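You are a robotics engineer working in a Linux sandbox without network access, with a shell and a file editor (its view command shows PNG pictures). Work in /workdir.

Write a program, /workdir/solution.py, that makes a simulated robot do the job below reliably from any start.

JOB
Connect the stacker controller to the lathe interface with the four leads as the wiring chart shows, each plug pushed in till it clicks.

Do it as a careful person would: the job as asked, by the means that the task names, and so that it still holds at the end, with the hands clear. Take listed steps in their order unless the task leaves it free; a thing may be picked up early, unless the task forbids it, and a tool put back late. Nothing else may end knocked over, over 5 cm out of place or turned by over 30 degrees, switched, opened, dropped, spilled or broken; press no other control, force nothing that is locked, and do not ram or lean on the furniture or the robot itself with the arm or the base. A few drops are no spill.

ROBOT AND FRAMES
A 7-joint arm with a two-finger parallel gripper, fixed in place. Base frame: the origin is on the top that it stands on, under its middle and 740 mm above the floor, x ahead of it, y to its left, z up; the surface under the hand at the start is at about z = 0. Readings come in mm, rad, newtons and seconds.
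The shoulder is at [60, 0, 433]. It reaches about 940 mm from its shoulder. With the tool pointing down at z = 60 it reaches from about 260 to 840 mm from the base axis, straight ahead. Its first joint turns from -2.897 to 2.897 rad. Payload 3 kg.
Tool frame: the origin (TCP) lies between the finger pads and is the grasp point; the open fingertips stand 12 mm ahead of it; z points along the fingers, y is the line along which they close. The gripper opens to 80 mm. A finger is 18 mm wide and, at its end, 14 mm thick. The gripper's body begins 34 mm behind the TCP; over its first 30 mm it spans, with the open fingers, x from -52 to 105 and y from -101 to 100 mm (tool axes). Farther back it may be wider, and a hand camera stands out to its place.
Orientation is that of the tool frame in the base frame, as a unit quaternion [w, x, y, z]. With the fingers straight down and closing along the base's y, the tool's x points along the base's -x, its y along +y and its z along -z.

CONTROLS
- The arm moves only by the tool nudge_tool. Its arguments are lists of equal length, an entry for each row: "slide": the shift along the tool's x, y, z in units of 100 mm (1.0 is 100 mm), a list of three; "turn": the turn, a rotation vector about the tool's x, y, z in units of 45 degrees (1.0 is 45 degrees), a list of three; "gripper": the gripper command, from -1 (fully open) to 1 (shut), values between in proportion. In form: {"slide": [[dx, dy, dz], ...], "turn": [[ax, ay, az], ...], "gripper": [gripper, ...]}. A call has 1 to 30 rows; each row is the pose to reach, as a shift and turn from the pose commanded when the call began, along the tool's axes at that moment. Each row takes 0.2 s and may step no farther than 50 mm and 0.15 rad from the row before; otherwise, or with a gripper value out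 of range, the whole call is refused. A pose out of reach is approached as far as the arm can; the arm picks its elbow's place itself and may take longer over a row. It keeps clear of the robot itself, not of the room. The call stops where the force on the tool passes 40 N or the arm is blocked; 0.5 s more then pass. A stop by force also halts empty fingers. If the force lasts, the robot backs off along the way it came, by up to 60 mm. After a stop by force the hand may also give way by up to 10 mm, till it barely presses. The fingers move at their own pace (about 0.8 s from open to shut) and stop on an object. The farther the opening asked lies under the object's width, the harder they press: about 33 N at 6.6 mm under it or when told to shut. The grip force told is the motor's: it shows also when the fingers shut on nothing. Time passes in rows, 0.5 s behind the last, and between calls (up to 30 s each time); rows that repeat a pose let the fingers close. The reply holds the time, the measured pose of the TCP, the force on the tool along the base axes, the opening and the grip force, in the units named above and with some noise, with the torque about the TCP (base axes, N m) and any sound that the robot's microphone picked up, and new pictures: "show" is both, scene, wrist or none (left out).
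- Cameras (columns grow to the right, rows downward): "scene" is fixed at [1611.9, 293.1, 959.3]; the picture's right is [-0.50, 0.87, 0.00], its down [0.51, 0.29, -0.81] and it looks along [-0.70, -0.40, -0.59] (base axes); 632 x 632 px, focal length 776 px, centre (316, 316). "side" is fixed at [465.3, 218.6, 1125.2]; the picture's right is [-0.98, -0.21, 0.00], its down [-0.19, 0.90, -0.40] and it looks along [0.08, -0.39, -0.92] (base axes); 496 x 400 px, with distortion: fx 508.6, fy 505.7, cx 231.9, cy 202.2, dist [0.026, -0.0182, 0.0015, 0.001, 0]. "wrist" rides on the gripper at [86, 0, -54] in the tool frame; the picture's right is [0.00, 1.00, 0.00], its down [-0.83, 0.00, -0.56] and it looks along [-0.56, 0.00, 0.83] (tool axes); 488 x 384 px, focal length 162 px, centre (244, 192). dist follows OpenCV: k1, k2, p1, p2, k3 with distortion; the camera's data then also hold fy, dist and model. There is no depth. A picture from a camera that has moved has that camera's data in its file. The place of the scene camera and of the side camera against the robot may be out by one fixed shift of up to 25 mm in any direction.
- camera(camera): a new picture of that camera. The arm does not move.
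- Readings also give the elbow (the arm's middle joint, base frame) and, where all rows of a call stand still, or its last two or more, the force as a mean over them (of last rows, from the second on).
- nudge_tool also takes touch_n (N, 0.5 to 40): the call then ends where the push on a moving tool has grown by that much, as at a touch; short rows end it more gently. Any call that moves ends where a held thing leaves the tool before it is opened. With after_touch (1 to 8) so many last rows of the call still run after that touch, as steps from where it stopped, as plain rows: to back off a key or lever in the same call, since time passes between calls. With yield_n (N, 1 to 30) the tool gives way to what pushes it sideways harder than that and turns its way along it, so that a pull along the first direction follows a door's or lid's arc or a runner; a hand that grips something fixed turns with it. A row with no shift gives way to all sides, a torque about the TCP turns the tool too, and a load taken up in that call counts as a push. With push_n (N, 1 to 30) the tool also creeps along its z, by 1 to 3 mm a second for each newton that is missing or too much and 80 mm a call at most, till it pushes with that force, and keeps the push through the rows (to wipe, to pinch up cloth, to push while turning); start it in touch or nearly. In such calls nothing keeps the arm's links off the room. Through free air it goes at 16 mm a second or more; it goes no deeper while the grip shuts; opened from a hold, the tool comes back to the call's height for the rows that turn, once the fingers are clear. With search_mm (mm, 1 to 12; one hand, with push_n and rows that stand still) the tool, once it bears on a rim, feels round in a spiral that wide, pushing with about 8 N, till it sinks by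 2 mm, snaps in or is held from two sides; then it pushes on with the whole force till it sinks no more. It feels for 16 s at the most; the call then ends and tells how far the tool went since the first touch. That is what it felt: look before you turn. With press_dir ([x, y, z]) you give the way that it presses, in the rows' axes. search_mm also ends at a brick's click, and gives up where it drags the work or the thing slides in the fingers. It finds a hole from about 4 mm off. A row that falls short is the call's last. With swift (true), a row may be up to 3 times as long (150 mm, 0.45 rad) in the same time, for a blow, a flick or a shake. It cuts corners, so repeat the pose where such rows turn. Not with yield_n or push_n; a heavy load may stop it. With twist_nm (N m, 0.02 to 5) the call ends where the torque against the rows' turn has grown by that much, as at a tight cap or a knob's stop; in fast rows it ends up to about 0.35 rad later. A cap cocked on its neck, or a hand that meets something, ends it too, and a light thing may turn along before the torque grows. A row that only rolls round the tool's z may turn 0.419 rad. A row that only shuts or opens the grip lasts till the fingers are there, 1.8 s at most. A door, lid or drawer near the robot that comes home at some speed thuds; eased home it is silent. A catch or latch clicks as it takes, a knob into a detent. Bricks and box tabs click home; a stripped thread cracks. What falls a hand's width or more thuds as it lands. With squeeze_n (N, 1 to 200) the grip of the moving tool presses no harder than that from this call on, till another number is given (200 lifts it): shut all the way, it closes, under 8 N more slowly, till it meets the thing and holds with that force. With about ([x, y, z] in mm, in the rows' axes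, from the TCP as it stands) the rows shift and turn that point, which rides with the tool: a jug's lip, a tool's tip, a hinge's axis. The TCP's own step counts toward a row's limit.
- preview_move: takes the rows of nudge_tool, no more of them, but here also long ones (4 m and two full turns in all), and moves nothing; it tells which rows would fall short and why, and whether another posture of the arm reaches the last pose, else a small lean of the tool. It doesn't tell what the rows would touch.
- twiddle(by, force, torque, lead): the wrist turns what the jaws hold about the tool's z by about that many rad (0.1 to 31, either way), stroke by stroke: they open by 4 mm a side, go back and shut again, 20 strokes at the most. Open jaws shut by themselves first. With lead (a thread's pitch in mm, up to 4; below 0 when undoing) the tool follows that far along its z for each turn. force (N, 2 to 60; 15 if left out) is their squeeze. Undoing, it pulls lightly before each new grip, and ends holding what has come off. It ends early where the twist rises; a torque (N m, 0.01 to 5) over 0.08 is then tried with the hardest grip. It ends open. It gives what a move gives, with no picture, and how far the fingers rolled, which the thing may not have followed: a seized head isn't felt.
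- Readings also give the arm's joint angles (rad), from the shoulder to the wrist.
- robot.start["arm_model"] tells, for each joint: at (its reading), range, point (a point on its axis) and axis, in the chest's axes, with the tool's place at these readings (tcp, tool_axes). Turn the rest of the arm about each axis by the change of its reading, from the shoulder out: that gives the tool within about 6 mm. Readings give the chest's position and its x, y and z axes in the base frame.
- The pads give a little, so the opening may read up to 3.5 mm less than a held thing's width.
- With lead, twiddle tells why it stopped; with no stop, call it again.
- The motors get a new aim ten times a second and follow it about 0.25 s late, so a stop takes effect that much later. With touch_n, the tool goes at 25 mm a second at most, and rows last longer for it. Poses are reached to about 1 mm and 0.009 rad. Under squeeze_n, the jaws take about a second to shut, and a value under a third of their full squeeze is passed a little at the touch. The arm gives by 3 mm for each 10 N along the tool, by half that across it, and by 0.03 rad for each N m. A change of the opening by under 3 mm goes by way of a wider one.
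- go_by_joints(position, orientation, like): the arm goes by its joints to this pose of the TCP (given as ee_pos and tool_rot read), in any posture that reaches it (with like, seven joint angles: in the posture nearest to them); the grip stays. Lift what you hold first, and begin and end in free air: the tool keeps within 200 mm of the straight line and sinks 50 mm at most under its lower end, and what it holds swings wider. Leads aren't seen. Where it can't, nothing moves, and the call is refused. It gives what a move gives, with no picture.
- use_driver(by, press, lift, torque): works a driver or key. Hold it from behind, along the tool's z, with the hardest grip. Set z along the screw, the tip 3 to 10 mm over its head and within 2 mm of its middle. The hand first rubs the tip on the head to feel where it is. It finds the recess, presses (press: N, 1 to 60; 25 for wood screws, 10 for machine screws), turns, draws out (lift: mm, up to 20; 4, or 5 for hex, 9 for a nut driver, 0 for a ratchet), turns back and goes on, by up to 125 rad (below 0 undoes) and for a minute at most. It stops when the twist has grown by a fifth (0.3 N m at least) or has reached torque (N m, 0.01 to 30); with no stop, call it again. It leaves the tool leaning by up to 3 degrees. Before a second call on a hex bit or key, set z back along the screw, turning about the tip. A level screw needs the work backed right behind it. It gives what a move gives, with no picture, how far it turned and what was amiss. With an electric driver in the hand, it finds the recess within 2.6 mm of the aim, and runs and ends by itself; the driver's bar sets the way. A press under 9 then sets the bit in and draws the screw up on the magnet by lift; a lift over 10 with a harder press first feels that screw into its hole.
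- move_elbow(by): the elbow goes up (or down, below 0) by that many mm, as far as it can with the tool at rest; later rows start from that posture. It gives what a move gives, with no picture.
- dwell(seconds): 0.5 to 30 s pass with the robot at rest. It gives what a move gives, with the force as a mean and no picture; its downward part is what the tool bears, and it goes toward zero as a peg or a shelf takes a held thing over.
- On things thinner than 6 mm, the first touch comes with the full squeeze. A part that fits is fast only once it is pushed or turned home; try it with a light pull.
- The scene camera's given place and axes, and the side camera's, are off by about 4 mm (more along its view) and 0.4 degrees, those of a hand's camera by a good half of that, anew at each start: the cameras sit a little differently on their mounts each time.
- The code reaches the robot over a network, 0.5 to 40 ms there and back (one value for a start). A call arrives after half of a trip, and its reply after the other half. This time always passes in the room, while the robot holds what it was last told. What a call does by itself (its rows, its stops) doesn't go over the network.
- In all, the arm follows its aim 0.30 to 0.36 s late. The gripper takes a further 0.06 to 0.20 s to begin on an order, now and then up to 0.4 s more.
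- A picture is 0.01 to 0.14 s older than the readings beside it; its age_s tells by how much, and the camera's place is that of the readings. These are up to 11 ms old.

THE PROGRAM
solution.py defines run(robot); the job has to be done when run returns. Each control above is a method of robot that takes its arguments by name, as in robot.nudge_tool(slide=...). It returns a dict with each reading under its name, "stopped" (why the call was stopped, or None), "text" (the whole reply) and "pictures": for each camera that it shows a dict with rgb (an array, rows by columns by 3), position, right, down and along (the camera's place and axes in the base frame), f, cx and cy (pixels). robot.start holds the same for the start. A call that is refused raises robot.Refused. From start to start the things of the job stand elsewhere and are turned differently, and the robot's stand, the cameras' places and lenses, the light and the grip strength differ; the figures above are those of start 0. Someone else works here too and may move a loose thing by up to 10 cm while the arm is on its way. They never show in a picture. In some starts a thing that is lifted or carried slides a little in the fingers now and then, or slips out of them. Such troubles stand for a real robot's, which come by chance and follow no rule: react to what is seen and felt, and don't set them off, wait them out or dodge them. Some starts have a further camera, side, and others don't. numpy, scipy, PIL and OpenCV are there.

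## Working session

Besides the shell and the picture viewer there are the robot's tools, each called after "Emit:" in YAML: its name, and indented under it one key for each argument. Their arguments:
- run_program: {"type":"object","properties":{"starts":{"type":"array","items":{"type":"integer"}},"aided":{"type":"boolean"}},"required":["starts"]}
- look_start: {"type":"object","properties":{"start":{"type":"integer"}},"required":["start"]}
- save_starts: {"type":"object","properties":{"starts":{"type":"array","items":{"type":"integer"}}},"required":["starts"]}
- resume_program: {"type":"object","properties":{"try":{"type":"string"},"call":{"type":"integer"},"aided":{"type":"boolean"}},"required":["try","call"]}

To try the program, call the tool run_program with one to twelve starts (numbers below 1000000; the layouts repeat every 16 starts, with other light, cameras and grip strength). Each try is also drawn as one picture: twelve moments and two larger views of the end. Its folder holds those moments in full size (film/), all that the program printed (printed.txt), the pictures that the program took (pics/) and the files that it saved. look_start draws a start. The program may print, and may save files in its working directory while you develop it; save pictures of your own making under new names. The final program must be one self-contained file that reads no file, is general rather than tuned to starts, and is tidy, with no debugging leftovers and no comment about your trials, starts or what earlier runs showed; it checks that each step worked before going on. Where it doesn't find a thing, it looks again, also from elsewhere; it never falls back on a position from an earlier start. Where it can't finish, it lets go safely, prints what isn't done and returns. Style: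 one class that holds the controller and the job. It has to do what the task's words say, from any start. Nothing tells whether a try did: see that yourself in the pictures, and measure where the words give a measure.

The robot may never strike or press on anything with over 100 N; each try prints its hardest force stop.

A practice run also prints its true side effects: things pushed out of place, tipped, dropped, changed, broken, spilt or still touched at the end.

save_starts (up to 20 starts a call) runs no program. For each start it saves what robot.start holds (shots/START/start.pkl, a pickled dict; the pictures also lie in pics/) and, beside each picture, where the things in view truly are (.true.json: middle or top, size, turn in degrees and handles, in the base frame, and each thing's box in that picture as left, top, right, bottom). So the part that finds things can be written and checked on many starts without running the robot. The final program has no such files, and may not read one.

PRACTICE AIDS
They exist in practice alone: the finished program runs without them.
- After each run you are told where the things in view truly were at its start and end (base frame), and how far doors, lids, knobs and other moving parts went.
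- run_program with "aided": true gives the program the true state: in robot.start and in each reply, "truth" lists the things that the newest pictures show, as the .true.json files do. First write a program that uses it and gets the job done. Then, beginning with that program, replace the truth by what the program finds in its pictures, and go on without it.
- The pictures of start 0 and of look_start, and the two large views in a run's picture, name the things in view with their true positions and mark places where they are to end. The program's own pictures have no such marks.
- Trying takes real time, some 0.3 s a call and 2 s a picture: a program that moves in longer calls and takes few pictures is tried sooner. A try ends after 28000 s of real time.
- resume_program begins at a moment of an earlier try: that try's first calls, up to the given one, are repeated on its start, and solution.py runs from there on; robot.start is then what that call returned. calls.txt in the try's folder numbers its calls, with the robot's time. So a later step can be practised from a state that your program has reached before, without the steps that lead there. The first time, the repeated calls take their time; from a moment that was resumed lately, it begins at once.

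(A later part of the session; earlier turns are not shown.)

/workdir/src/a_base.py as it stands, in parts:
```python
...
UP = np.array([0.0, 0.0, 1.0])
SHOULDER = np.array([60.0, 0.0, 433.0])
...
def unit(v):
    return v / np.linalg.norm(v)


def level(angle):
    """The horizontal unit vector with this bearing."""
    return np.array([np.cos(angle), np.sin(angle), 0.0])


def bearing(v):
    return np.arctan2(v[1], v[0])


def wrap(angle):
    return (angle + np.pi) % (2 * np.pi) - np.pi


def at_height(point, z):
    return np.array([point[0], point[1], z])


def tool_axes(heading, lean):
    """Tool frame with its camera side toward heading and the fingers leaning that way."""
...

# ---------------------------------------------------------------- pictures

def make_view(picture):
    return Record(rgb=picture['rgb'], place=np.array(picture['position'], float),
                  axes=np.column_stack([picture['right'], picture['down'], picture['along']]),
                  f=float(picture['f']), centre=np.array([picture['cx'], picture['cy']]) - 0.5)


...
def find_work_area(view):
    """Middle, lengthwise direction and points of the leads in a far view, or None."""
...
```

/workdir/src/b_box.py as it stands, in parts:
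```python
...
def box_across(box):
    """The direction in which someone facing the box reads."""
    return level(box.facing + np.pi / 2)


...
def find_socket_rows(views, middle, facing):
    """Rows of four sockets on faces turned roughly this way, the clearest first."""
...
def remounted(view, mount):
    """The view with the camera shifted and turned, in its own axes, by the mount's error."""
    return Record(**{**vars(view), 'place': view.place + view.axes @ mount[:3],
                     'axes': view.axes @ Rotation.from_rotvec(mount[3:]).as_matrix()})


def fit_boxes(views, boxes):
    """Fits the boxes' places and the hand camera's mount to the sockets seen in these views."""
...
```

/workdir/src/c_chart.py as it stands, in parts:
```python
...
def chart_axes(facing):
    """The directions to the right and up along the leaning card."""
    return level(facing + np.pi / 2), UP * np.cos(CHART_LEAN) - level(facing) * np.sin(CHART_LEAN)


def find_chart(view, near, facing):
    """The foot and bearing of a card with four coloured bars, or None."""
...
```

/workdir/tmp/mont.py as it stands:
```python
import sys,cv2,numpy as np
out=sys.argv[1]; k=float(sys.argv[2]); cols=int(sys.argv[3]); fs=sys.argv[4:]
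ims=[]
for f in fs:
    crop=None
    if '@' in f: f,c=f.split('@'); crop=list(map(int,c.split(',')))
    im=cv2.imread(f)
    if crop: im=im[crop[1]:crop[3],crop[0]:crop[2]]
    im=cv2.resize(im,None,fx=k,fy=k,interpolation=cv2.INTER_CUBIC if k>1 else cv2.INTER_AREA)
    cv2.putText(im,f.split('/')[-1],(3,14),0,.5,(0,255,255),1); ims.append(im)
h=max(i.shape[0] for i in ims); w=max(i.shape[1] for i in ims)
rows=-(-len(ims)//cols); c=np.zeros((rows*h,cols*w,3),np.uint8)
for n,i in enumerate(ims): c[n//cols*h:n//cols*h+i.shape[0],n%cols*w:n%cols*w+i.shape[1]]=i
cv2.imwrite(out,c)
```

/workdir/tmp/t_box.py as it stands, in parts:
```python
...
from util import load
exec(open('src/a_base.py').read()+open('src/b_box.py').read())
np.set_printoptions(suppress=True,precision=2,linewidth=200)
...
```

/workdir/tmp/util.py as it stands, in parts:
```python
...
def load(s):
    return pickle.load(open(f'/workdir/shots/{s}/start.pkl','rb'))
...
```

```bash
cd /workdir && ls runs/003_start0/pics | head -20; cat runs/003_start0/pics/$(ls runs/003_start0/pics | grep json | tail -1) | head -c 900; echo; cat runs/003_start0/printed.txt | tail -12 | cut -c1-700; python3 -c "
import pickle
s=pickle.load(open('shots/0/start.pkl','rb'));print({k:(v if k not in('pictures','text','truth') else '...') for k,v in s.items()})
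a=pickle.load(open('runs/003_start0/a5.pkl','rb'));print({k:(v if k not in('pictures',) else {c:{kk:vv for kk,vv in p.items() if kk!='rgb'} for c,p in v.items()}) for k,v in a.items()})
"; cat runs/004_start0/printed.txt | cut -c1-600 | tail -20; df -h /workdir | tail -1
```

```text
000_scene.json
000_scene.png
000_side.json
000_side.png
000_wrist.json
000_wrist.png
002_wrist.json
002_wrist.png
007_wrist.json
007_wrist.png
009_wrist.json
009_wrist.png
011_wrist.json
011_wrist.png
014_wrist.json
014_wrist.png
015_scene.json
015_scene.png
017_wrist.json
017_wrist.png
{"position": [1611.9, 293.1, 959.3], "right": [-0.4951, 0.8688, 0.0], "down": [0.5135, 0.2926, -0.8066], "along": [-0.7008, -0.3994, -0.591], "f": 776.4, "cx": 316.0, "cy": 316.0, "age_s": 0.112}
grip_force: 33.4
joint angles: [-0.653, 0.66, -0.281, 2.286, -2.005, 0.054, -0.428]
elbow: [251.6, -173.5, 635.0]
joints allow a turn about the tool's z of: [2.793, -4.189]
the tool went since the first touch: [-0.1, -4.0, 0.7]
chest position: [0.1, -0.1, 433.1]
chest axes: [[1.0, -0.0001, 0.0], [0.0001, 1.0, 0.0], [0.0, 0.0, 1.0]]
stopped in row 10: it sank and bears again, or is held from two sides; the commanded pose is now the measured one
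{'stopped': 'stopped in row 10: it sank and bears again, or is held from two sides; the commanded pose is now the measured one', 't': 24.5, 'ee_pos': [340.0, -327.6, 59.6], 'tool_rot': [0.118, 0.698, -0.697, 0.109], 'ft_force': [0.2, -4.1, -1.6], 'mean force': [-0.42, 7.74, -0.73], 'torque': [-0.03, -0.04, -0.01], 'opening': 12.8, 'grip_force': 33.4, 'joint angles': [-0.653, 0.66, -0.281, 2.286, -2.005, 0.054, -0.428], 'elbow': [251.6, -173.5, 635.0], "joints allow a turn about the tool's z of": [2.793, -4.189], 'the tool went since the first touch': [-0.1, -4.0, 0.7], 'chest position': [0.1, -0.1, 433.1], 'chest axes': [[1.0, -0.0001, 0.0], [0.0001, 1.0, 0.0], [0.0, 0.0, 1.0]], 'stopped in 
go [ 340.  -327.6   59.6] -> t: 26.7 | ee_pos: [340.0, -327.5, 59.6] | tool_rot: [0.119, 0.698, -0.698, 0.108] | ft_force: [0.2, 0.3, 0.4] | mean force: [0.01, -0.24, -0.03] | torque: [0.01, -0.01, 0.01] | opening: 27.9 | grip_force: 0.1 | joint angles: [-0.654, 0.66, -0.281, 2.286, -2.005, 0.056, -0.428]  | STOP None
go [ 340.  -307.6  119.6] -> t: 27.8 | ee_pos: [340.7, -306.2, 120.0] | tool_rot: [0.118, 0.698, -0.697, 0.109] | ft_force: [-0.2, -0.7, -0.4] | torque: [-0.02, 0.0, 0.02] | opening: 27.9 | grip_force: 0.1 | joint angles: [-0.449, 0.461, -0.475, 2.489, -1.662, 0.016, -0.768]  | STOP None
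21.764665603637695
{'stopped': None, 'text': '...', 't': 0.0, 'ee_pos': [309.5, -293.1, 317.1], 'tool_rot': [0.0, 0.0, 1.0, 0.0], 'ft_force': [-0.7, 0.3, 0.8], 'torque': [0.0, 0.02, -0.02], 'opening': 79.8, 'grip_force': 0.1, 'joint angles': [-0.864, -0.311, 0.0, 2.733, 0.0, 0.717, -0.864], 'elbow': [48.1, 12.1, 759.1], 'chest position': [0.1, -0.0, 433.1], 'chest axes': [[1.0, -0.0004, 0.0], [0.0004, 1.0, 0.0], [0.0, 0.0, 1.0]], 'pictures': '...', 'arm_model': {'at': [-0.86429, -0.31015, -0.00035, 2.73371, -0.00017, 0.71785, -0.86429], 'range': [[-2.86234, 2.86234], [-1.72788, 1.72788], [-2.86234, 2.86234], [0.10472, 3.03687], [-2.86234, 2.86234], [-0.57596, 3.12414], [-3.64774, 2.07694]], 'point': [[60.0, 0.0, 0.0], [60.0, 0.0, 0.0], [-2.6, 73.3, 301.0], [48.4, 13.6, 326.1], [252.6, -225.9, 91.2], [252.6, -225.9, 91.2], [309.7, -292.9, -15.8]], 'axis': [[0.0, 0.0, 1.0], [0.7607, 0.6491, 0.0], [-0.1981, 0.2321, 0.9523], [0.7609, 0.6488, 0.0001], [0.4269, -0.5005, -0.7532], [0.7608, 0.649, 0.0], [0.0, -0.0001, -1.0]], 'slides': [False, False, False, False, False, False, False], 'tcp': [309.7, -292.9, -115.8], 'tool_axes': [[-1.0, 0.0004, 0.0], [0.0004, 1.0, -0.0001], [0.0, -0.0001, -1.0]]}}
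{'stopped': None, 'text': 'taken', 'taken': '', 'pictures': {'wrist': {'position': array([ 340.2, -373.6,  139.7]), 'right': array([-1.0e+00,  2.8e-03, -1.0e-04]), 'down': array([0.0028, 0.9701, 0.2427]), 'along': array([ 8.000e-04,  2.427e-01, -9.701e-01]), 'f': 161.7, 'cx': 244.0, 'cy': 192.0, 'age_s': 0.124}}}
14 [340.1, -323.6, 58.9] [-0.39, 6.91, 0.79] [0.03, 0.0, -0.02] None []
15 [340.1, -323.9, 58.9] [-0.26, 8.75, 1.19] [0.06, -0.01, -0.02] None []
16 [340.0, -324.0, 58.9] [0.07, 8.8, 0.86] [0.04, 0.01, 0.02] None []
17 [340.0, -324.6, 58.8] [-1.32, 10.3, 1.49] [0.06, 0.01, -0.08] None []
18 [340.1, -325.2, 59.0] [-0.11, 12.17, -0.63] [0.13, 0.03, -0.01] None []
19 [340.0, -327.3, 58.7] [0.5, 9.24, 0.91] [0.07, -0.02, -0.01] None []
20 [340.1, -327.7, 58.7] [-0.06, 9.18, -1.08] [0.05, -0.02, -0.01] None ['heard']
21 [340.1, -328.6, 58.7] [-0.44, 9.13, 1.32] [0.05, -0.01, -0.03] None []
22 [340.0, -329.0, 58.8] [1.71, 10.42, -0.8] [0.08, -0.02, 0.03] None []
22 [340.0, -329.1, 58.8] [1.87, 10.1, -0.99] [0.06, -0.01, 0.03] None []
21 [340.0, -329.0, 58.7] [1.09, 8.65, 0.58] [0.05, -0.02, 0.02] None []
20 [340.1, -329.0, 58.7] [0.68, 5.08, -2.19] [0.05, 0.0, 0.04] None []
19 [340.0, -329.0, 58.7] [2.02, 3.65, -1.98] [0.07, 0.01, 0.03] None []
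18 [340.0, -329.0, 58.6] [2.89, 2.28, -0.46] [0.02, 0.02, 0.04] None []
17 [340.0, -329.0, 58.6] [0.73, 0.64, -0.09] [0.0, -0.02, -0.02] None []
16 [340.0, -329.0, 58.5] [1.68, -2.22, -0.64] [-0.02, 0.0, 0.02] None []
15 [340.0, -329.0, 58.5] [1.1, -5.05, -0.73] [-0.02, 0.0, 0.05] None []
go [ 340.2 -327.6   58.4] -> t: 59.7 | ee_pos: [340.0, -329.0, 58.5] | tool_rot: [-0.125, -0.694, 0.698, -0.124] | ft_force: [-0.5, -0.3, -0.4] | mean force: [0.06, -0.08, 0.07] | torque: [0.04, -0.03, 0.01] | opening: 28.1 | grip_force: 0.0 | joint angles: [-0.698, 0.653, -0.227, 2.285, -2.098, 0.105, -0.339]  | STOP None
go [ 340.2 -307.6  118.4] -> t: 60.7 | ee_pos: [339.6, -306.2, 118.7] | tool_rot: [-0.124, -0.694, 0.698, -0.124] | ft_force: [0.5, 0.1, -0.2] | torque: [-0.01, 0.01, 0.03] | opening: 28.1 | grip_force: 0.2 | joint angles: [-0.52, 0.452, -0.396, 2.468, -1.836, 0.061, -0.593]  | STOP None
go [ 365 -230   60] -> t: 62.0 | ee_pos: [364.1, -229.8, 61.4] | tool_rot: [0.184, 0.685, -0.68, 0.185] | ft_force: [-0.3, -0.9, -0.7] | torque: [-0.01, 0.02, -0.01] | opening: 28.1 | grip_force: 0.0 | joint angles: [-0.438, 0.562, -0.15, 2.485, -2.047, 0.41, -0.105]  | STOP None
/dev/vda        252G  1.6G   80G   2% /
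```

```bash
cd /workdir && python3 - <<'EOF'
import re
s=open('src/a_base.py').read()
old=s[s.index('def level(angle):'):s.index('# ---------------------------------------------------------------- pictures')]
new='''def level(angle):
    """The horizontal unit vector with this bearing."""
    return np.stack([np.cos(angle), np.sin(angle), np.zeros_like(angle)], axis=-1)


def bearing(v):
    return np.arctan2(v[..., 1], v[..., 0])


def wrap(angle):
    return (angle + np.pi) % (2 * np.pi) - np.pi


def at_height(point, z):
    return np.array([point[0], point[1], z])


'''
open('src/a_base.py','w').write(s.replace(old,new))
EOF
cat > src/e_room.py <<'EOF'


# ---------------------------------------------------------------- poses, and the room that the hand needs
# A pose is [x, y, z, heading, lean]: the TCP, the bearing of the hand's camera side, and
# how far the fingers lean that way from straight down.

WRIST_MIDDLE, WRIST_SWING = np.radians(228), np.radians(160)
ROW_TURN = 0.12


def make_pose(point, z, heading, lean):
    """The pose over a point, with the heading counted in the way that the wrist can turn to it."""
    middle = bearing(point - SHOULDER) + WRIST_MIDDLE
    return np.stack(np.broadcast_arrays(point[..., 0], point[..., 1], z, middle + wrap(heading - middle), lean), -1)


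def shifted(pose, ahead=0.0, up=0.0, left=0.0):
    step = ahead * level(pose[3]) + left * level(pose[3] + np.pi / 2) + up * UP
    return pose + np.r_[step, 0, 0]


def tool_axes(pose):
    ahead, lean = level(pose[..., 3]), pose[..., 4:]
    x = ahead * np.cos(lean) + UP * np.sin(lean)
    z = ahead * np.sin(lean) - UP * np.cos(lean)
    return np.stack([x, np.cross(z, x), z], axis=-1)


def line(start, goal, step, bulge=0.0):
    """Rows that lead from start to goal, bowed away from the robot by bulge."""
    way = goal - start
    count = max(np.hypot(np.linalg.norm(way[:3]), np.pi * bulge) / step, np.linalg.norm(way[3:]) / ROW_TURN)
    shares = np.linspace(0, 1, int(count) + 2)[1:, None]
    rows = start + shares * way
    rows[:, :3] += bulge * np.sin(np.pi * shares) * level(bearing((start + goal)[:3] / 2 - SHOULDER))
    return rows


def shell_points(*ranges):
    """Points on the surface of a block, given as (from, to, count) along each axis."""
    points = np.stack(np.meshgrid(*[np.linspace(*r) for r in ranges]), axis=-1).reshape(-1, 3)
    return points[((points == points.min(axis=0)) | (points == points.max(axis=0))).any(axis=1)]


HAND_POINTS = np.vstack([shell_points((-9, 9, 2), (-28, 28, 5), (-24, 12, 3)),
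                         shell_points((-31, 31, 4), (-101, 101, 13), (-100, -34, 3)),
                         shell_points((-52, -40, 2), (-36, 36, 4), (-70, -34, 2)),
                         shell_points((50, 99, 3), (-22, 22, 3), (-90, -46, 2)),
                         shell_points((-55, 55, 3), (-55, 55, 3), (-260, -130, 3))])


def block(corner, axes, size):
    """An obstacle that spans size along the three axes from its corner."""
    axes, half = np.column_stack(axes), np.array(size) / 2
    return Record(middle=corner + axes @ half, axes=axes, half=half)


def upright_block(foot, facing, depth, width, height):
    """An obstacle behind the middle of its front lower edge; with a depth below 0, before it."""
    across = level(facing + np.pi / 2)
    return block(foot - across * width / 2, [-np.sign(depth) * level(facing), across, UP], [abs(depth), width, height])


ROBOT_BLOCKS = [block(np.array([-160, -130, 0]), np.eye(3), [320, 350, 100]),
                block(np.array([-110, -90, 0]), np.eye(3), [250, 180, 520])]


def distance_to(points, obstacles):
    """How far the points are from the nearest obstacle; below 0 inside one."""
    nearest = np.full(points.shape[:-1], np.inf)
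    for obstacle in obstacles:
        out = np.abs((points - obstacle.middle) @ obstacle.axes) - obstacle.half
        nearest = np.minimum(nearest, np.linalg.norm(np.maximum(out, 0), axis=-1) + np.minimum(out.max(axis=-1), 0))
    return nearest


def clearance(poses, obstacles):
    points = poses[..., None, :3] + HAND_POINTS @ np.swapaxes(tool_axes(poses), -1, -2)
    return distance_to(points, obstacles).min(axis=-1)


def reach_margin(poses):
    """Roughly how far the poses lie inside the arm's reach and the wrist's swing."""
    z = tool_axes(poses)[..., 2]
    to_shoulder = SHOULDER - (poses[..., :3] - 210 * z)
    along = (to_shoulder * z).sum(axis=-1)
    span = np.hypot(np.sqrt((to_shoulder ** 2).sum(axis=-1) - along ** 2) - 88, along)
    swing = np.abs(poses[..., 3] - bearing(poses[..., :3] - SHOULDER) - WRIST_MIDDLE)
    return np.min([span - 205, 705 - span, 200 * (WRIST_SWING - swing)], axis=0)
EOF
cat > src/g_job.py <<'EOF'


# ---------------------------------------------------------------- the robot and its job

LEAN = np.radians(22)
FAST, CARRY, SLOW = 40.0, 28.0, 10.0
TRAVEL_HEIGHTS = (75.0, 130.0, 200.0, 300.0)


class Setback(Exception):
    """A step did not work out."""


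class Wirer:
    def __init__(self, robot):
        self.robot = robot
        self.mount = np.zeros(6)
        self.width = 80.0
        self.pose = make_pose(np.array(robot.start['ee_pos']), 0, np.pi, 0)
        self.note(robot.start)
        self.pose = make_pose(self.pose[:3], *self.pose[2:])
        self.boxes, self.chart, self.ports = [], None, []

    # ------------------------------------------------------------ moving

    def note(self, reply):
        """Takes the measured pose over from a reply."""
        self.reply = reply
        self.axes = Rotation.from_quat(np.roll(reply['tool_rot'], -1)).as_matrix()
        heading = self.pose[3] + wrap(bearing(self.axes[:, 1]) + np.pi / 2 - self.pose[3])
        self.pose = np.r_[reply['ee_pos'], heading, np.arctan2(self.axes[2, 0], -self.axes[2, 2])]

    def as_rows(self, poses):
        turns = Rotation.from_matrix(self.axes.T @ tool_axes(poses)).as_rotvec()
        return {'slide': ((poses[:, :3] - self.pose[:3]) @ self.axes / 100).tolist(),
                'turn': (turns / (np.pi / 4)).tolist(), 'gripper': [1 - self.width / 40] * len(poses)}

    def follow(self, rows, hold=0, **options):
        """Runs the rows. Returns whether a touch ended them, where one was asked for."""
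        rows = np.vstack([rows] + [rows[-1]] * hold)
        for part in np.array_split(rows, -(-len(rows) // 22)):
            self.note(self.robot.nudge_tool(**self.as_rows(part), **options))
            if self.reply['stopped'] and options:
                return True
            if self.reply['stopped'] or 'out of reach' in self.reply['text']:
                raise Setback(f"the arm fell short: {self.reply['stopped'] or 'out of reach'}")
        return False

    def move(self, goal, step=SLOW, hold=0, **options):
        return self.follow(line(self.pose, goal, step), hold, **options)

    def obstacles(self):
        found = list(ROBOT_BLOCKS)
        for box in self.boxes:
            found.append(upright_block(at_height(box.middle, 0), box.facing, BOX_DEPTH, BOX_WIDTH, BOX_HEIGHT))
        if self.chart:
            right, up = chart_axes(self.chart.facing)
            corner = self.chart.foot + 15 * level(self.chart.facing) - (CHART_WIDTH / 2 + 15) * right
            found.append(block(corner, [right, up, np.cross(up, right)], [CHART_WIDTH + 30, CHART_LENGTH + 15, 180]))
        return found + [upright_block(at_height(port.hole, 0), port.facing, -50, 16, SOCKET_Z + 8)
                        for port in self.ports if port.seated]

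    def in_reach(self, rows):
        """Asks the robot whether it can follow the rows from where it stands."""
        picked = rows[np.unique(np.linspace(0, len(rows) - 1, 30).round().astype(int))]
        return 'every row is in reach' in self.robot.preview_move(**self.as_rows(picked))['text']

    def route(self, goal, step):
        """Rows that lead to the goal, up, across and down, clear of everything; or None."""
        obstacles = self.obstacles()
        ends = clearance(np.array([self.pose, goal]), obstacles).min()
        for height in TRAVEL_HEIGHTS:
            for bulge in (0, 50, 110):
                over = [np.r_[p[:2], max(p[2], height), p[3:]] for p in (self.pose, goal)]
                legs = [line(self.pose, over[0], step / 2), line(*over, step, bulge), line(over[1], goal, step / 2)]
                rows = np.vstack(legs)
                if (clearance(legs[1], obstacles).min() > 15 and clearance(rows, obstacles).min() > min(ends - 2, 8)
                        and reach_margin(legs[1]).min() > -15 and self.in_reach(rows)):
                    return rows
        return None

    def travel(self, goals, step=FAST):
        """Goes to the first of the goals that is clear and in reach."""
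        obstacles = self.obstacles()
        for goal in goals:
            if reach_margin(goal) > -15 and clearance(goal, obstacles) > 3:
                rows = self.route(goal, step)
                if rows is not None:
                    self.follow(rows, hold=1)
                    return
        raise Setback('no clear way to where the hand has to go')

    # ------------------------------------------------------------ looking

    def look(self):
        return remounted(make_view(self.robot.camera(camera='wrist')['pictures']['wrist']), self.mount)

    def look_down(self, point, z, heading):
        """A picture of the table from over the point, or from a little farther out."""
        out = level(bearing(point - SHOULDER))
        self.travel([make_pose(point + d * out, z, heading, np.radians(34)) for d in (0, 40, -40, 80, -80, 130, 190)])
        return self.look()

    def find_leads_area(self, scene):
        area = find_work_area(scene)
        for azimuth in np.radians([0, 60, 120, -60, -120]):
            if not area:
                area = find_work_area(self.look_down(SHOULDER + 450 * level(azimuth), 340, azimuth - np.pi / 2))
        if not area:
            raise Setback('the leads were not found')
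        return area

    def find_boxes(self, area, facing):
        """The two rows of sockets beside the leads, roughly."""
        views = []
        for z, out in ((200, 50), (150, -20)):
            for along in (-130, 180):
                point = area.middle + along * area.along + out * level(facing)
                views.append(self.look_down(point, z, facing + np.pi))
            rows = [row for row in find_socket_rows(views, area.middle - 150 * level(facing), facing) if row.score > 0.16]
            if len(rows) == 2:
                return rows
        return []

    def measure_boxes(self):
        """Fits the boxes and the camera's mount to close pictures, and returns one of each box's face."""
        views, faces = [], {}
        for aside in (0, 30, -30):
            for box in self.boxes:
                middle, out = box.middle + aside * box_across(box), level(box.facing)
                self.travel([make_pose(middle + 40 * out + d * box_across(box), z, box.facing, 0)
                             for z in (130, 160) for d in (0, -40, 40)])
                views.append(self.look())
            for i, box in reversed(list(enumerate(self.boxes))):
                middle, out = box.middle + aside * box_across(box), level(box.facing)
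                self.travel([make_pose(middle + d * out, z, box.facing + np.pi + np.radians(turn), np.radians(lean))
                             for d, z, lean in ((130, 62, 50), (130, 90, 42), (105, 100, 34)) for turn in (0, 25, -25)])
                views.append(self.look())
                faces[i] = views[-1]
            fit = fit_boxes(views, self.boxes)
            if fit and fit.spread < 0.3:
                self.mount, self.boxes = fit.mount, fit.boxes
                return [remounted(faces[i], self.mount) for i in range(2)]
        raise Setback('the sockets could not be measured')

    def look_at_chart(self, turn):
        right = chart_axes(self.chart.facing)[0]
        middle = self.chart.foot + 80 * right
        self.travel([make_pose(middle + d * level(self.chart.facing + t), 170, self.chart.facing + t + np.pi, np.radians(lean))
                     for lean in (60, 50) for d in (170, 230, 300) for t in np.radians([turn, turn + 20, turn + 40, turn - 30])])
        return self.look()

    def survey(self):
        scene = make_view(self.robot.start['pictures']['scene'])
        area = self.find_leads_area(scene)
        side = np.cross(UP, area.along)
        facing = bearing(side * np.sign(side @ (scene.place - area.middle)))
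        self.chart = find_chart(scene, area.middle, facing)
        self.note(self.robot.move_elbow(by=200))
        self.boxes = self.find_boxes(area, facing) or self.find_boxes(area, facing + np.pi)
        if not self.boxes:
            raise Setback('the boxes were not found')
        faces = self.measure_boxes()
        view = self.look_at_chart(15)
        return scene, faces, view
EOF
cat > tmp/dbg.py <<'EOF'


# ======== development harness
import pickle as _pk, time as _time, traceback as _tb
np.set_printoptions(suppress=True, precision=1, linewidth=250, legacy='1.25')
_LOG = []
_F = None
def LOG(*a):
    global _F
    if _F is None: _F = open('log.txt', 'w')
    print(*a, file=_F); _F.flush()
class Spy:
    def __init__(s, r): s.r = r; s.start = r.start; s.Refused = r.Refused; s.n = 0; _LOG.append(('start', {}, r.start))
    def __getattr__(s, name):
        f = getattr(s.r, name)
        def g(**k):
            s.n += 1
            try: o = f(**k)
            except Exception as e:
                LOG('   #%d' % s.n, name, 'EXC', e); raise
            _LOG.append((name, k, o))
            opts = {a: b for a, b in k.items() if a not in ('slide', 'turn', 'gripper')}
            if 'ee_pos' in o:
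                LOG('   #%d' % s.n, name[:5], len(k.get('slide', [])), opts or '', 't', o['t'], o['ee_pos'], 'F', o['ft_force'], 'w', o['opening'], 'j', np.round(o['joint angles'], 1), o.get('heard') or '', o['stopped'] or '')
            elif name == 'camera': LOG('   #%d' % s.n, name, 'pic', len(_LOG) - 1)
            elif 'every row is in reach' not in o['text']: LOG('   #%d' % s.n, name, o['text'][:300].replace('\n', ' | '))
            return o
        return g
def _fmt(v):
    if isinstance(v, Record):
        return '{' + ' '.join(f'{k}={_fmt(x)}' for k, x in vars(v).items() if k not in ('rgb', 'points', 'axes', 'centre', 'f')) + '}'
    if isinstance(v, np.ndarray):
        if v.size == 5: return str(np.r_[v[:3], np.degrees(v[3:])])
        if v.size == 3 and abs(np.linalg.norm(v) - 1) < 1e-6: return '<%.1f,%.1f>' % (np.degrees(bearing(v)), np.degrees(np.arcsin(v[2])))
        return str(v) if v.size < 17 else f'arr{v.shape}'
    if isinstance(v, (float, np.floating)): return '%.2f' % v
    if isinstance(v, (list, tuple)): return '[' + ', '.join(_fmt(x) for x in v[:8]) + ']'
    if isinstance(v, dict): return '{' + ', '.join(f'{k}:{_fmt(x)}' for k, x in v.items()) + '}'
    return str(v)
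def _spy(f, name, args=False):
    def g(*a, **k):
        if args: LOG('>', name, _fmt([x for x in a if not isinstance(x, Wirer)])[:500])
        t = _time.process_time()
        try: r = f(*a, **k)
        except Setback as e:
            LOG('!', name, e); raise
        LOG('=', name, _fmt(r)[:900], '(%.1fs)' % (_time.process_time() - t)); return r
    return g
for _n in 'find_work_area find_chart find_socket_rows fit_boxes fit_plug best_pairing plan_shift'.split():
    if _n in globals(): globals()[_n] = _spy(globals()[_n], _n)
for _n in 'connect shift pick_up insert put_down recover read_chart check_seats inspect press_home'.split():
    if hasattr(Wirer, _n): setattr(Wirer, _n, _spy(getattr(Wirer, _n), _n, True))
def _dump():
    for _, _, o in _LOG:
        for p in o.get('pictures', {}).values():
            if isinstance(p['rgb'], np.ndarray) and p['rgb'].ndim == 3: p['rgb'] = cv2.imencode('.png', p['rgb'])[1].tobytes()
    _pk.dump(_LOG, open('log.pkl', 'wb'))
def run(robot):
    t = _time.time(); w = Wirer(Spy(robot))
    try: main(w)
    except Exception:
        LOG(_tb.format_exc()); print(_tb.format_exc()[-500:])
    _pk.dump({k: v for k, v in vars(w).items() if k not in ('robot', 'reply')}, open('state.pkl', 'wb'))
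    _dump(); print('real %.0f' % (_time.time() - t), 'calls', w.robot.n)
EOF
cat > tmp/main_survey.py <<'EOF'
def main(w):
    w.survey()
    b=sorted(w.boxes,key=lambda b:np.linalg.norm(b.middle)); f=b[0].facing; o=(b[0].middle+b[1].middle)/2; al=unit(b[1].middle-b[0].middle)
    for a in (190,-170):
        w.look_down(o+a*al+200*level(f),230,f+np.pi)
    print(w.mount[:3])
EOF
cat > tmp/build.sh <<'EOF'
#!/bin/bash
cd /workdir; cat src/[a-y]_*.py tmp/dbg.py tmp/${1:-main}.py > solution.py; python3 -m py_compile solution.py && echo built
EOF
chmod +x tmp/build.sh; tmp/build.sh main_survey
```

```text
built
```

Emit:
run_program:
  starts: [0,13,7]

```text
start 0: the program ran to its end; ended at 42 s after 38 calls; force stops 0; side effects: none; picture: runs/008_start0/film.png
truly, at the start (base frame, mm): yellow lead middle [552.0, -181.0, 3.0]; yellow plug middle [830.0, -125.0, 7.0], turned -86.0 degrees; yellow plug middle [271.0, -225.0, 7.0], turned -80.0 degrees; blue lead middle [540.0, -150.0, 5.0]; blue plug middle [818.0, -208.0, 7.0], turned -95.0 degrees; blue plug middle [260.0, -97.0, 7.0], turned -96.0 degrees; red lead middle [399.0, -288.0, 3.0]; red plug middle [682.0, -309.0, 7.0], turned -93.0 degrees; red plug middle [115.0, -266.0, 7.0], turned -93.0 degrees; green lead middle [432.0, -138.0, 3.0]; green plug middle [712.0, -127.0, 7.0], turned -95.0 degrees; green plug middle [151.0, -136.0, 7.0], turned -101.0 degrees
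truly, at the end (base frame, mm): yellow lead middle [552.0, -181.0, 3.0]; yellow plug middle [830.0, -125.0, 7.0], turned -86.0 degrees; yellow plug middle [271.0, -225.0, 7.0], turned -80.0 degrees; blue lead middle [540.0, -150.0, 5.0]; blue plug middle [818.0, -208.0, 7.0], turned -95.0 degrees; blue plug middle [260.0, -97.0, 7.0], turned -96.0 degrees; red lead middle [399.0, -288.0, 3.0]; red plug middle [682.0, -309.0, 7.0], turned -93.0 degrees; red plug middle [115.0, -266.0, 7.0], turned -93.0 degrees; green lead middle [432.0, -138.0, 3.0]; green plug middle [712.0, -127.0, 7.0], turned -95.0 degrees; green plug middle [151.0, -136.0, 7.0], turned -101.0 degrees
[-4.4  0.5 -0.7]
real 46 calls 38

start 13: the program ran to its end; ended at 14 s after 63 calls; force stops 0; side effects: none; picture: runs/008_start13/film.png
truly, at the start (base frame, mm): yellow lead middle [367.0, -250.0, 3.0]; yellow plug middle [648.0, -206.0, 7.0], turned -80.0 degrees; yellow plug middle [85.0, -293.0, 7.0], turned -80.0 degrees; blue lead middle [552.0, -188.0, 3.0]; blue plug middle [832.0, -149.0, 7.0], turned -84.0 degrees; blue plug middle [274.0, -236.0, 7.0], turned -84.0 degrees; red lead middle [534.0, -283.0, 3.0]; red plug middle [815.0, -244.0, 7.0], turned -81.0 degrees; red plug middle [252.0, -322.0, 7.0], turned -81.0 degrees; green lead middle [520.0, -184.0, 4.0]; green plug middle [804.0, -200.0, 7.0], turned -91.0 degrees; green plug middle [238.0, -173.0, 7.0], turned -89.0 degrees
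truly, at the end (base frame, mm): yellow lead middle [367.0, -250.0, 3.0]; yellow plug middle [648.0, -206.0, 7.0], turned -80.0 degrees; yellow plug middle [85.0, -293.0, 7.0], turned -80.0 degrees; blue lead middle [552.0, -188.0, 3.0]; blue plug middle [832.0, -149.0, 7.0], turned -84.0 degrees; blue plug middle [274.0, -236.0, 7.0], turned -84.0 degrees; red lead middle [534.0, -283.0, 3.0]; red plug middle [815.0, -244.0, 7.0], turned -81.0 degrees; red plug middle [252.0, -322.0, 7.0], turned -81.0 degrees; green lead middle [520.0, -184.0, 4.0]; green plug middle [804.0, -200.0, 7.0], turned -91.0 degrees; green plug middle [238.0, -173.0, 7.0], turned -89.0 degrees; wiring chart middle [964.0, -502.0, 133.0], turned -177.0 degrees
solution.py", line 706, in measure_boxes
    self.travel([make_pose(middle + 40 * out + d * box_across(box), z, box.facing, 0)
    ~~~~~~~~~~~^^^^^^^^^^^^^^^^^^^^^^^^^^^^^^^^^^^^^^^^^^^^^^^^^^^^^^^^^^^^^^^^^^^^^^
                 for z in (130, 160) for d in (0, -40, 40)])
                 ^^^^^^^^^^^^^^^^^^^^^^^^^^^^^^^^^^^^^^^^^^^
  File "solution.py", line 666, in travel
    raise Setback('no clear way to where the hand has to go')
<run_path>.Setback: no clear way to where the hand has to go

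real 95 calls 63

start 7: the program ran to its end; ended at 39 s after 30 calls; force stops 0; side effects: none; picture: runs/008_start7/film.png
truly, at the start (base frame, mm): yellow lead middle [444.0, -225.0, 3.0]; yellow plug middle [729.0, -221.0, 7.0], turned -88.0 degrees; yellow plug middle [160.0, -228.0, 7.0], turned -88.0 degrees; blue lead middle [525.0, 11.0, 3.0]; blue plug middle [805.0, -37.0, 7.0], turned -99.0 degrees; blue plug middle [244.0, 59.0, 7.0], turned -99.0 degrees; red lead middle [508.0, -106.0, 3.0]; red plug middle [792.0, -120.0, 7.0], turned -92.0 degrees; red plug middle [224.0, -91.0, 7.0], turned -92.0 degrees; green lead middle [336.0, -144.0, 3.0]; green plug middle [621.0, -133.0, 7.0], turned -86.0 degrees; green plug middle [52.0, -156.0, 7.0], turned -87.0 degrees
truly, at the end (base frame, mm): yellow lead middle [444.0, -225.0, 3.0]; yellow plug middle [729.0, -221.0, 7.0], turned -88.0 degrees; yellow plug middle [160.0, -228.0, 7.0], turned -88.0 degrees; blue lead middle [525.0, 11.0, 3.0]; blue plug middle [805.0, -37.0, 7.0], turned -99.0 degrees; blue plug middle [244.0, 59.0, 7.0], turned -99.0 degrees; red lead middle [508.0, -106.0, 3.0]; red plug middle [792.0, -120.0, 7.0], turned -92.0 degrees; red plug middle [224.0, -91.0, 7.0], turned -92.0 degrees; green lead middle [336.0, -144.0, 3.0]; green plug middle [621.0, -133.0, 7.0], turned -86.0 degrees; green plug middle [52.0, -156.0, 7.0], turned -87.0 degrees
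[3.  0.7 1.2]
real 29 calls 30
```

```bash
cd /workdir && cut -c1-330 runs/008_start0/log.txt; echo; cut -c1-330 runs/008_start13/log.txt | head -30; ls runs/008_start0/pics
```

```text
= find_work_area {middle=[ 481.3 -180.     0. ] along=<-0.7,0.0>} (0.3s)
= find_chart {score=0.95 facing=1.46 foot=[ 940.3 -407.5    0. ]} (1.3s)
   #1 move_ 0 {'by': 200} t 2.6 [309.6, -293.0, 317.1] F [0.2, 0.8, -0.3] w 79.8 j [-0.9 -0.3  0.   2.7  0.   0.7 -0.9]  
   #3 nudge 17  t 6.6 [352.4, -128.5, 200.7] F [-0.3, -0.1, -0.4] w 79.8 j [-0.7 -0.1  0.5  2.9 -1.4  0.5 -0.6]  
   #4 camera pic 4
   #6 nudge 11  t 9.5 [661.0, -131.1, 199.3] F [-0.5, 0.3, 0.2] w 79.8 j [-0.6  0.6  0.5  1.9 -1.2  1.  -0.9]  
   #7 camera pic 7
= find_socket_rows [{middle=[ 311.1 -350.4   50. ] facing=1.56 pitch=50.00 score=0.50}, {middle=[ 581.1 -350.7   50. ] facing=1.56 pitch=50.00 score=0.50}] (1.8s)
   #9 nudge 15  t 14.9 [479.9, -224.6, 161.6] F [-0.6, -0.8, -0.4] w 79.8 j [-0.9  0.5  0.4  2.3 -0.4  0.8 -0.1]  
   #10 nudge 15  t 18.6 [312.3, -310.8, 129.6] F [-0.3, 0.0, 0.1] w 79.8 j [-1.   0.3  0.1  2.7 -0.1  0.1  0.8]  
   #11 camera pic 11
   #13 nudge 10  t 21.2 [581.4, -311.3, 129.8] F [-0.5, 0.2, 0.3] w 79.8 j [-0.7  0.7  0.1  2.  -0.1  0.5  1.1]  
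   #14 camera pic 14
   #15 preview_move would fall short: row 26, 27, 28, 29, 30 (row 26: joint 5, 6 at its end (1 is at the shoulder); short by 3.0 mm and 0.157 rad; another posture of the arm reaches the last pose)
   #16 preview_move would fall short: row 26, 27, 28, 29, 30 (row 26: joint 5, 6 at its end (1 is at the shoulder); short by 3.0 mm and 0.157 rad; another posture of the arm reaches the last pose)
   #17 preview_move would fall short: row 25, 26, 27, 28, 29, 30 (row 25: joint 5, 6 at its end (1 is at the shoulder); short by 1.0 mm and 0.227 rad; another posture of the arm reaches the last pose)
   #18 preview_move would fall short: row 25, 26, 27, 28, 29, 30 (row 25: joint 5, 6 at its end (1 is at the shoulder); short by 1.0 mm and 0.227 rad; another posture of the arm reaches the last pose)
   #19 preview_move would fall short: row 25, 26, 27, 28, 29, 30 (row 25: joint 5, 6 at its end (1 is at the shoulder); short by 1.0 mm and 0.227 rad; another posture of the arm reaches the last pose)
   #20 preview_move would fall short: row 23, 24, 25, 26, 27, 28, 29, 30 (row 23: joint 7 at its end (1 is at the shoulder); short by 1.0 mm and 1.222 rad; another posture of the arm reaches the last pose)
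   #21 preview_move would fall short: row 23, 24, 25, 26, 27, 28, 29, 30 (row 23: joint 7 at its end (1 is at the shoulder); short by 2.0 mm and 1.222 rad; another posture of the arm reaches the last pose)
   #22 preview_move would fall short: row 23, 24, 25, 26, 27, 28, 29, 30 (row 23: joint 7 at its end (1 is at the shoulder); short by 3.0 mm and 1.222 rad; another posture of the arm reaches the last pose)
   #24 nudge 17  t 25.4 [582.6, -264.8, 101.9] F [-0.1, 0.6, 0.3] w 79.8 j [-0.7  0.9  0.4  1.7 -0.6  1.1 -0.3]  
   #25 nudge 17  t 29.4 [582.5, -220.8, 62.2] F [-0.2, 0.0, -0.1] w 79.8 j [-0.4  0.8  0.1  2.1 -2.1  0.8 -0.4]  
   #26 camera pic 26
   #28 nudge 10  t 32.1 [312.7, -221.2, 60.5] F [0.1, 0.1, 0.1] w 79.8 j [-0.5  0.6  0.1  2.7 -2.1  0.9  0.1]  
   #29 camera pic 29
= fit_boxes {mount=[-4.4  0.5 -0.7  0.  -0.  -0. ] boxes=[{middle=[ 315.4 -349.3   50. ] facing=1.58 pitch=49.96}, {middle=[ 585.7 -349.6   50. ] facing=1.58 pitch=50.07}] spread=0.09 count=16} (0.3s)
   #31 nudge 17  t 36.5 [835.2, -229.7, 168.3] F [1.1, 0.4, 0.2] w 79.8 j [-0.2  1.2  0.2  1.  -1.4  1.1 -1.1]  
   #32 camera pic 32
   #34 nudge 9  t 39.0 [638.2, -150.1, 229.0] F [-0.4, 0.2, 0.1] w 79.8 j [-0.6  0.5  0.5  2.  -1.1  0.9 -0.9]  
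   #35 camera pic 35
   #37 nudge 11  t 41.8 [346.3, -192.6, 230.4] F [0.1, 0.3, 1.0] w 79.8 j [-0.8 -0.2  0.3  2.9 -1.4  0.5 -0.8]  
   #38 camera pic 38

= find_work_area {middle=[ 553. -222.    0.] along=<5.2,0.0>} (0.3s)
= find_chart {score=0.91 facing=1.63 foot=[ 985. -412.    0.]} (1.2s)
   #1 move_ 0 {'by': 200} t 2.5 [489.3, -107.0, 325.0] F [0.0, 0.6, 0.0] w 80.1 j [ 0.4 -0.2 -0.7  2.5 -0.2  0.8 -0.1]  
   #3 nudge 18  t 6.8 [419.0, -182.7, 199.6] F [-0.3, -0.2, 0.1] w 80.1 j [ 0.4  0.1 -0.8  2.7 -1.4  0.4 -0.7]  
   #4 camera pic 4
   #6 nudge 11  t 9.8 [728.9, -155.4, 197.0] F [0.1, -0.7, -0.4] w 80.1 j [ 0.2  0.7 -0.4  1.7 -0.6  0.7 -1.3]  
   #7 camera pic 7
= find_socket_rows [{middle=[ 587.3 -351.5   50. ] facing=1.56 pitch=50.00 score=0.40}, {middle=[ 316.2 -351.8   50. ] facing=1.56 pitch=50.00 score=0.26}] (1.8s)
   #8 preview_move would fall short: row 29, 30 (row 29: joint 7 at its end (1 is at the shoulder); short by 1.0 mm and 0.785 rad; another posture of the arm reaches the last pose)
   #9 preview_move would fall short: row 29, 30 (row 29: joint 7 at its end (1 is at the shoulder); short by 2.0 mm and 0.785 rad; another posture of the arm reaches the last pose)
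   #10 preview_move would fall short: row 29, 30 (row 29: joint 7 at its end (1 is at the shoulder); short by 1.0 mm and 0.785 rad; another posture of the arm reaches the last pose)
   #11 preview_move would fall short: row 29, 30 (row 29: joint 7 at its end (1 is at the shoulder); short by 2.0 mm and 0.785 rad; another posture of the arm reaches the last pose)
   #12 preview_move would fall short: row 26, 27, 28, 29, 30 (row 26: joint 7 at its end (1 is at the shoulder); short by 1.0 mm and 0.803 rad; another posture of the arm reaches the last pose)
   #13 preview_move would fall short: row 26, 27, 28, 29, 30 (row 26: joint 7 at its end (1 is at the shoulder); short by 2.0 mm and 0.803 rad; another posture of the arm reaches the last pose)
   #14 preview_move would fall short: row 24, 25, 26, 27, 28, 29, 30 (row 24: joint 7 at its end (1 is at the shoulder); short by 1.0 mm and 0.855 rad; another posture of the arm reaches the last pose)
   #15 preview_move would fall short: row 24, 25, 26, 27, 28, 29, 30 (row 24: joint 7 at its end (1 is at the shoulder); short by 1.0 mm and 0.838 rad; another posture of the arm reaches the last pose)
   #16 preview_move would fall short: row 29, 30 (row 29: joint 7 at its end (1 is at the shoulder); short by 1.0 mm and 0.803 rad; another posture of the arm reaches the last pose)
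   #17 preview_move would fall short: row 29, 30 (row 29: joint 7 at its end (1 is at the shoulder); short by 1.0 mm and 0.803 rad; another posture of the arm reaches the last pose)
   #18 preview_move would fall short: row 29, 30 (row 29: joint 7 at its end (1 is at the shoulder); short by 1.0 mm and 0.803 rad; another posture of the arm reaches the last pose)
   #19 preview_move would fall short: row 29, 30 (row 29: joint 7 at its end (1 is at the shoulder); short by 1.0 mm and 0.803 rad; another posture of the arm reaches the last pose)
   #20 preview_move would fall short: row 26, 27, 28, 29, 30 (row 26: joint 7 at its end (1 is at the shoulder); short by 2.0 mm and 0.82 rad; another posture of the arm reaches the last pose)
   #21 preview_move would fall short: row 26, 27, 28, 29, 30 (row 26: joint 7 at its end (1 is at the shoulder); short by 3.0 mm and 0.82 rad; another posture of the arm reaches the last pose)
   #22 preview_move would fall short: row 24, 25, 26, 27, 28, 29, 30 (row 24: joint 7 at its end (1 is at the shoulder); short by 3.0 mm and 0.838 rad; another posture of the arm reaches the last pose)
   #23 preview_move would fall short: row 24, 25, 26, 27, 28, 29, 30 (row 24: joint 7 at its end (1 is at the shoulder); short by 1.0 mm and 0.855 rad; another posture of the arm reaches the last pose)
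   #24 preview_move would fall short: row 29, 30 (row 29: joint 7 at its end (1 is at the shoulder); short by 1.0 mm and 0.785 rad; another posture of the arm reaches the last pose)
   #25 preview_move would fall short: row 29, 30 (row 29: joint 7 at its end (1 is at the shoulder); short by 2.0 mm and 0.785 rad; another posture of the arm reaches the last pose)
   #26 preview_move would fall short: row 29, 30 (row 29: joint 7 at its end (1 is at the shoulder); short by 3.0 mm and 0.785 rad; another posture of the arm reaches the last pose)
   #27 preview_move would fall short: row 29, 30 (row 29: joint 7 at its end (1 is at the shoulder); short by 1.0 mm and 0.785 rad; another posture of the arm reaches the last pose)
   #28 preview_move would fall short: row 29, 30 (row 29: joint 7 at its end (1 is at the shoulder); short by 2.0 mm and 0.785 rad; another posture of the arm reaches the last pose)
   #29 preview_move would fall short: row 29, 30 (row 29: joint 7 at its end (1 is at the shoulder); short by 3.0 mm and 0.785 rad; another posture of the arm reaches the last pose)
000_scene.json
000_scene.png
000_side.json
000_side.png
000_wrist.json
000_wrist.png
005_wrist.json
005_wrist.png
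008_wrist.json
008_wrist.png
013_wrist.json
013_wrist.png
017_wrist.json
017_wrist.png
030_wrist.json
030_wrist.png
033_wrist.json
033_wrist.png
037_wrist.json
037_wrist.png
040_wrist.json
040_wrist.png
044_wrist.json
044_wrist.png
```

```bash
cd /workdir && python3 - <<'EOF'
s=open('src/g_job.py').read()
s=s.replace('''as_rotvec()
        return {''','''as_rotvec()
        for before, turn in zip(turns, turns[1:]):
            if np.linalg.norm(turn - before) > np.pi:
                turn -= 2 * np.pi * unit(turn)
        return {''')
open('src/g_job.py','w').write(s)
EOF
tmp/build.sh main_survey; R=runs/008_start0/pics; python3 tmp/mont.py tmp/m.png 1 3 $R/013_wrist.png $R/017_wrist.png $R/030_wrist.png $R/033_wrist.png $R/037_wrist.png $R/040_wrist.png
```

```text
built
```

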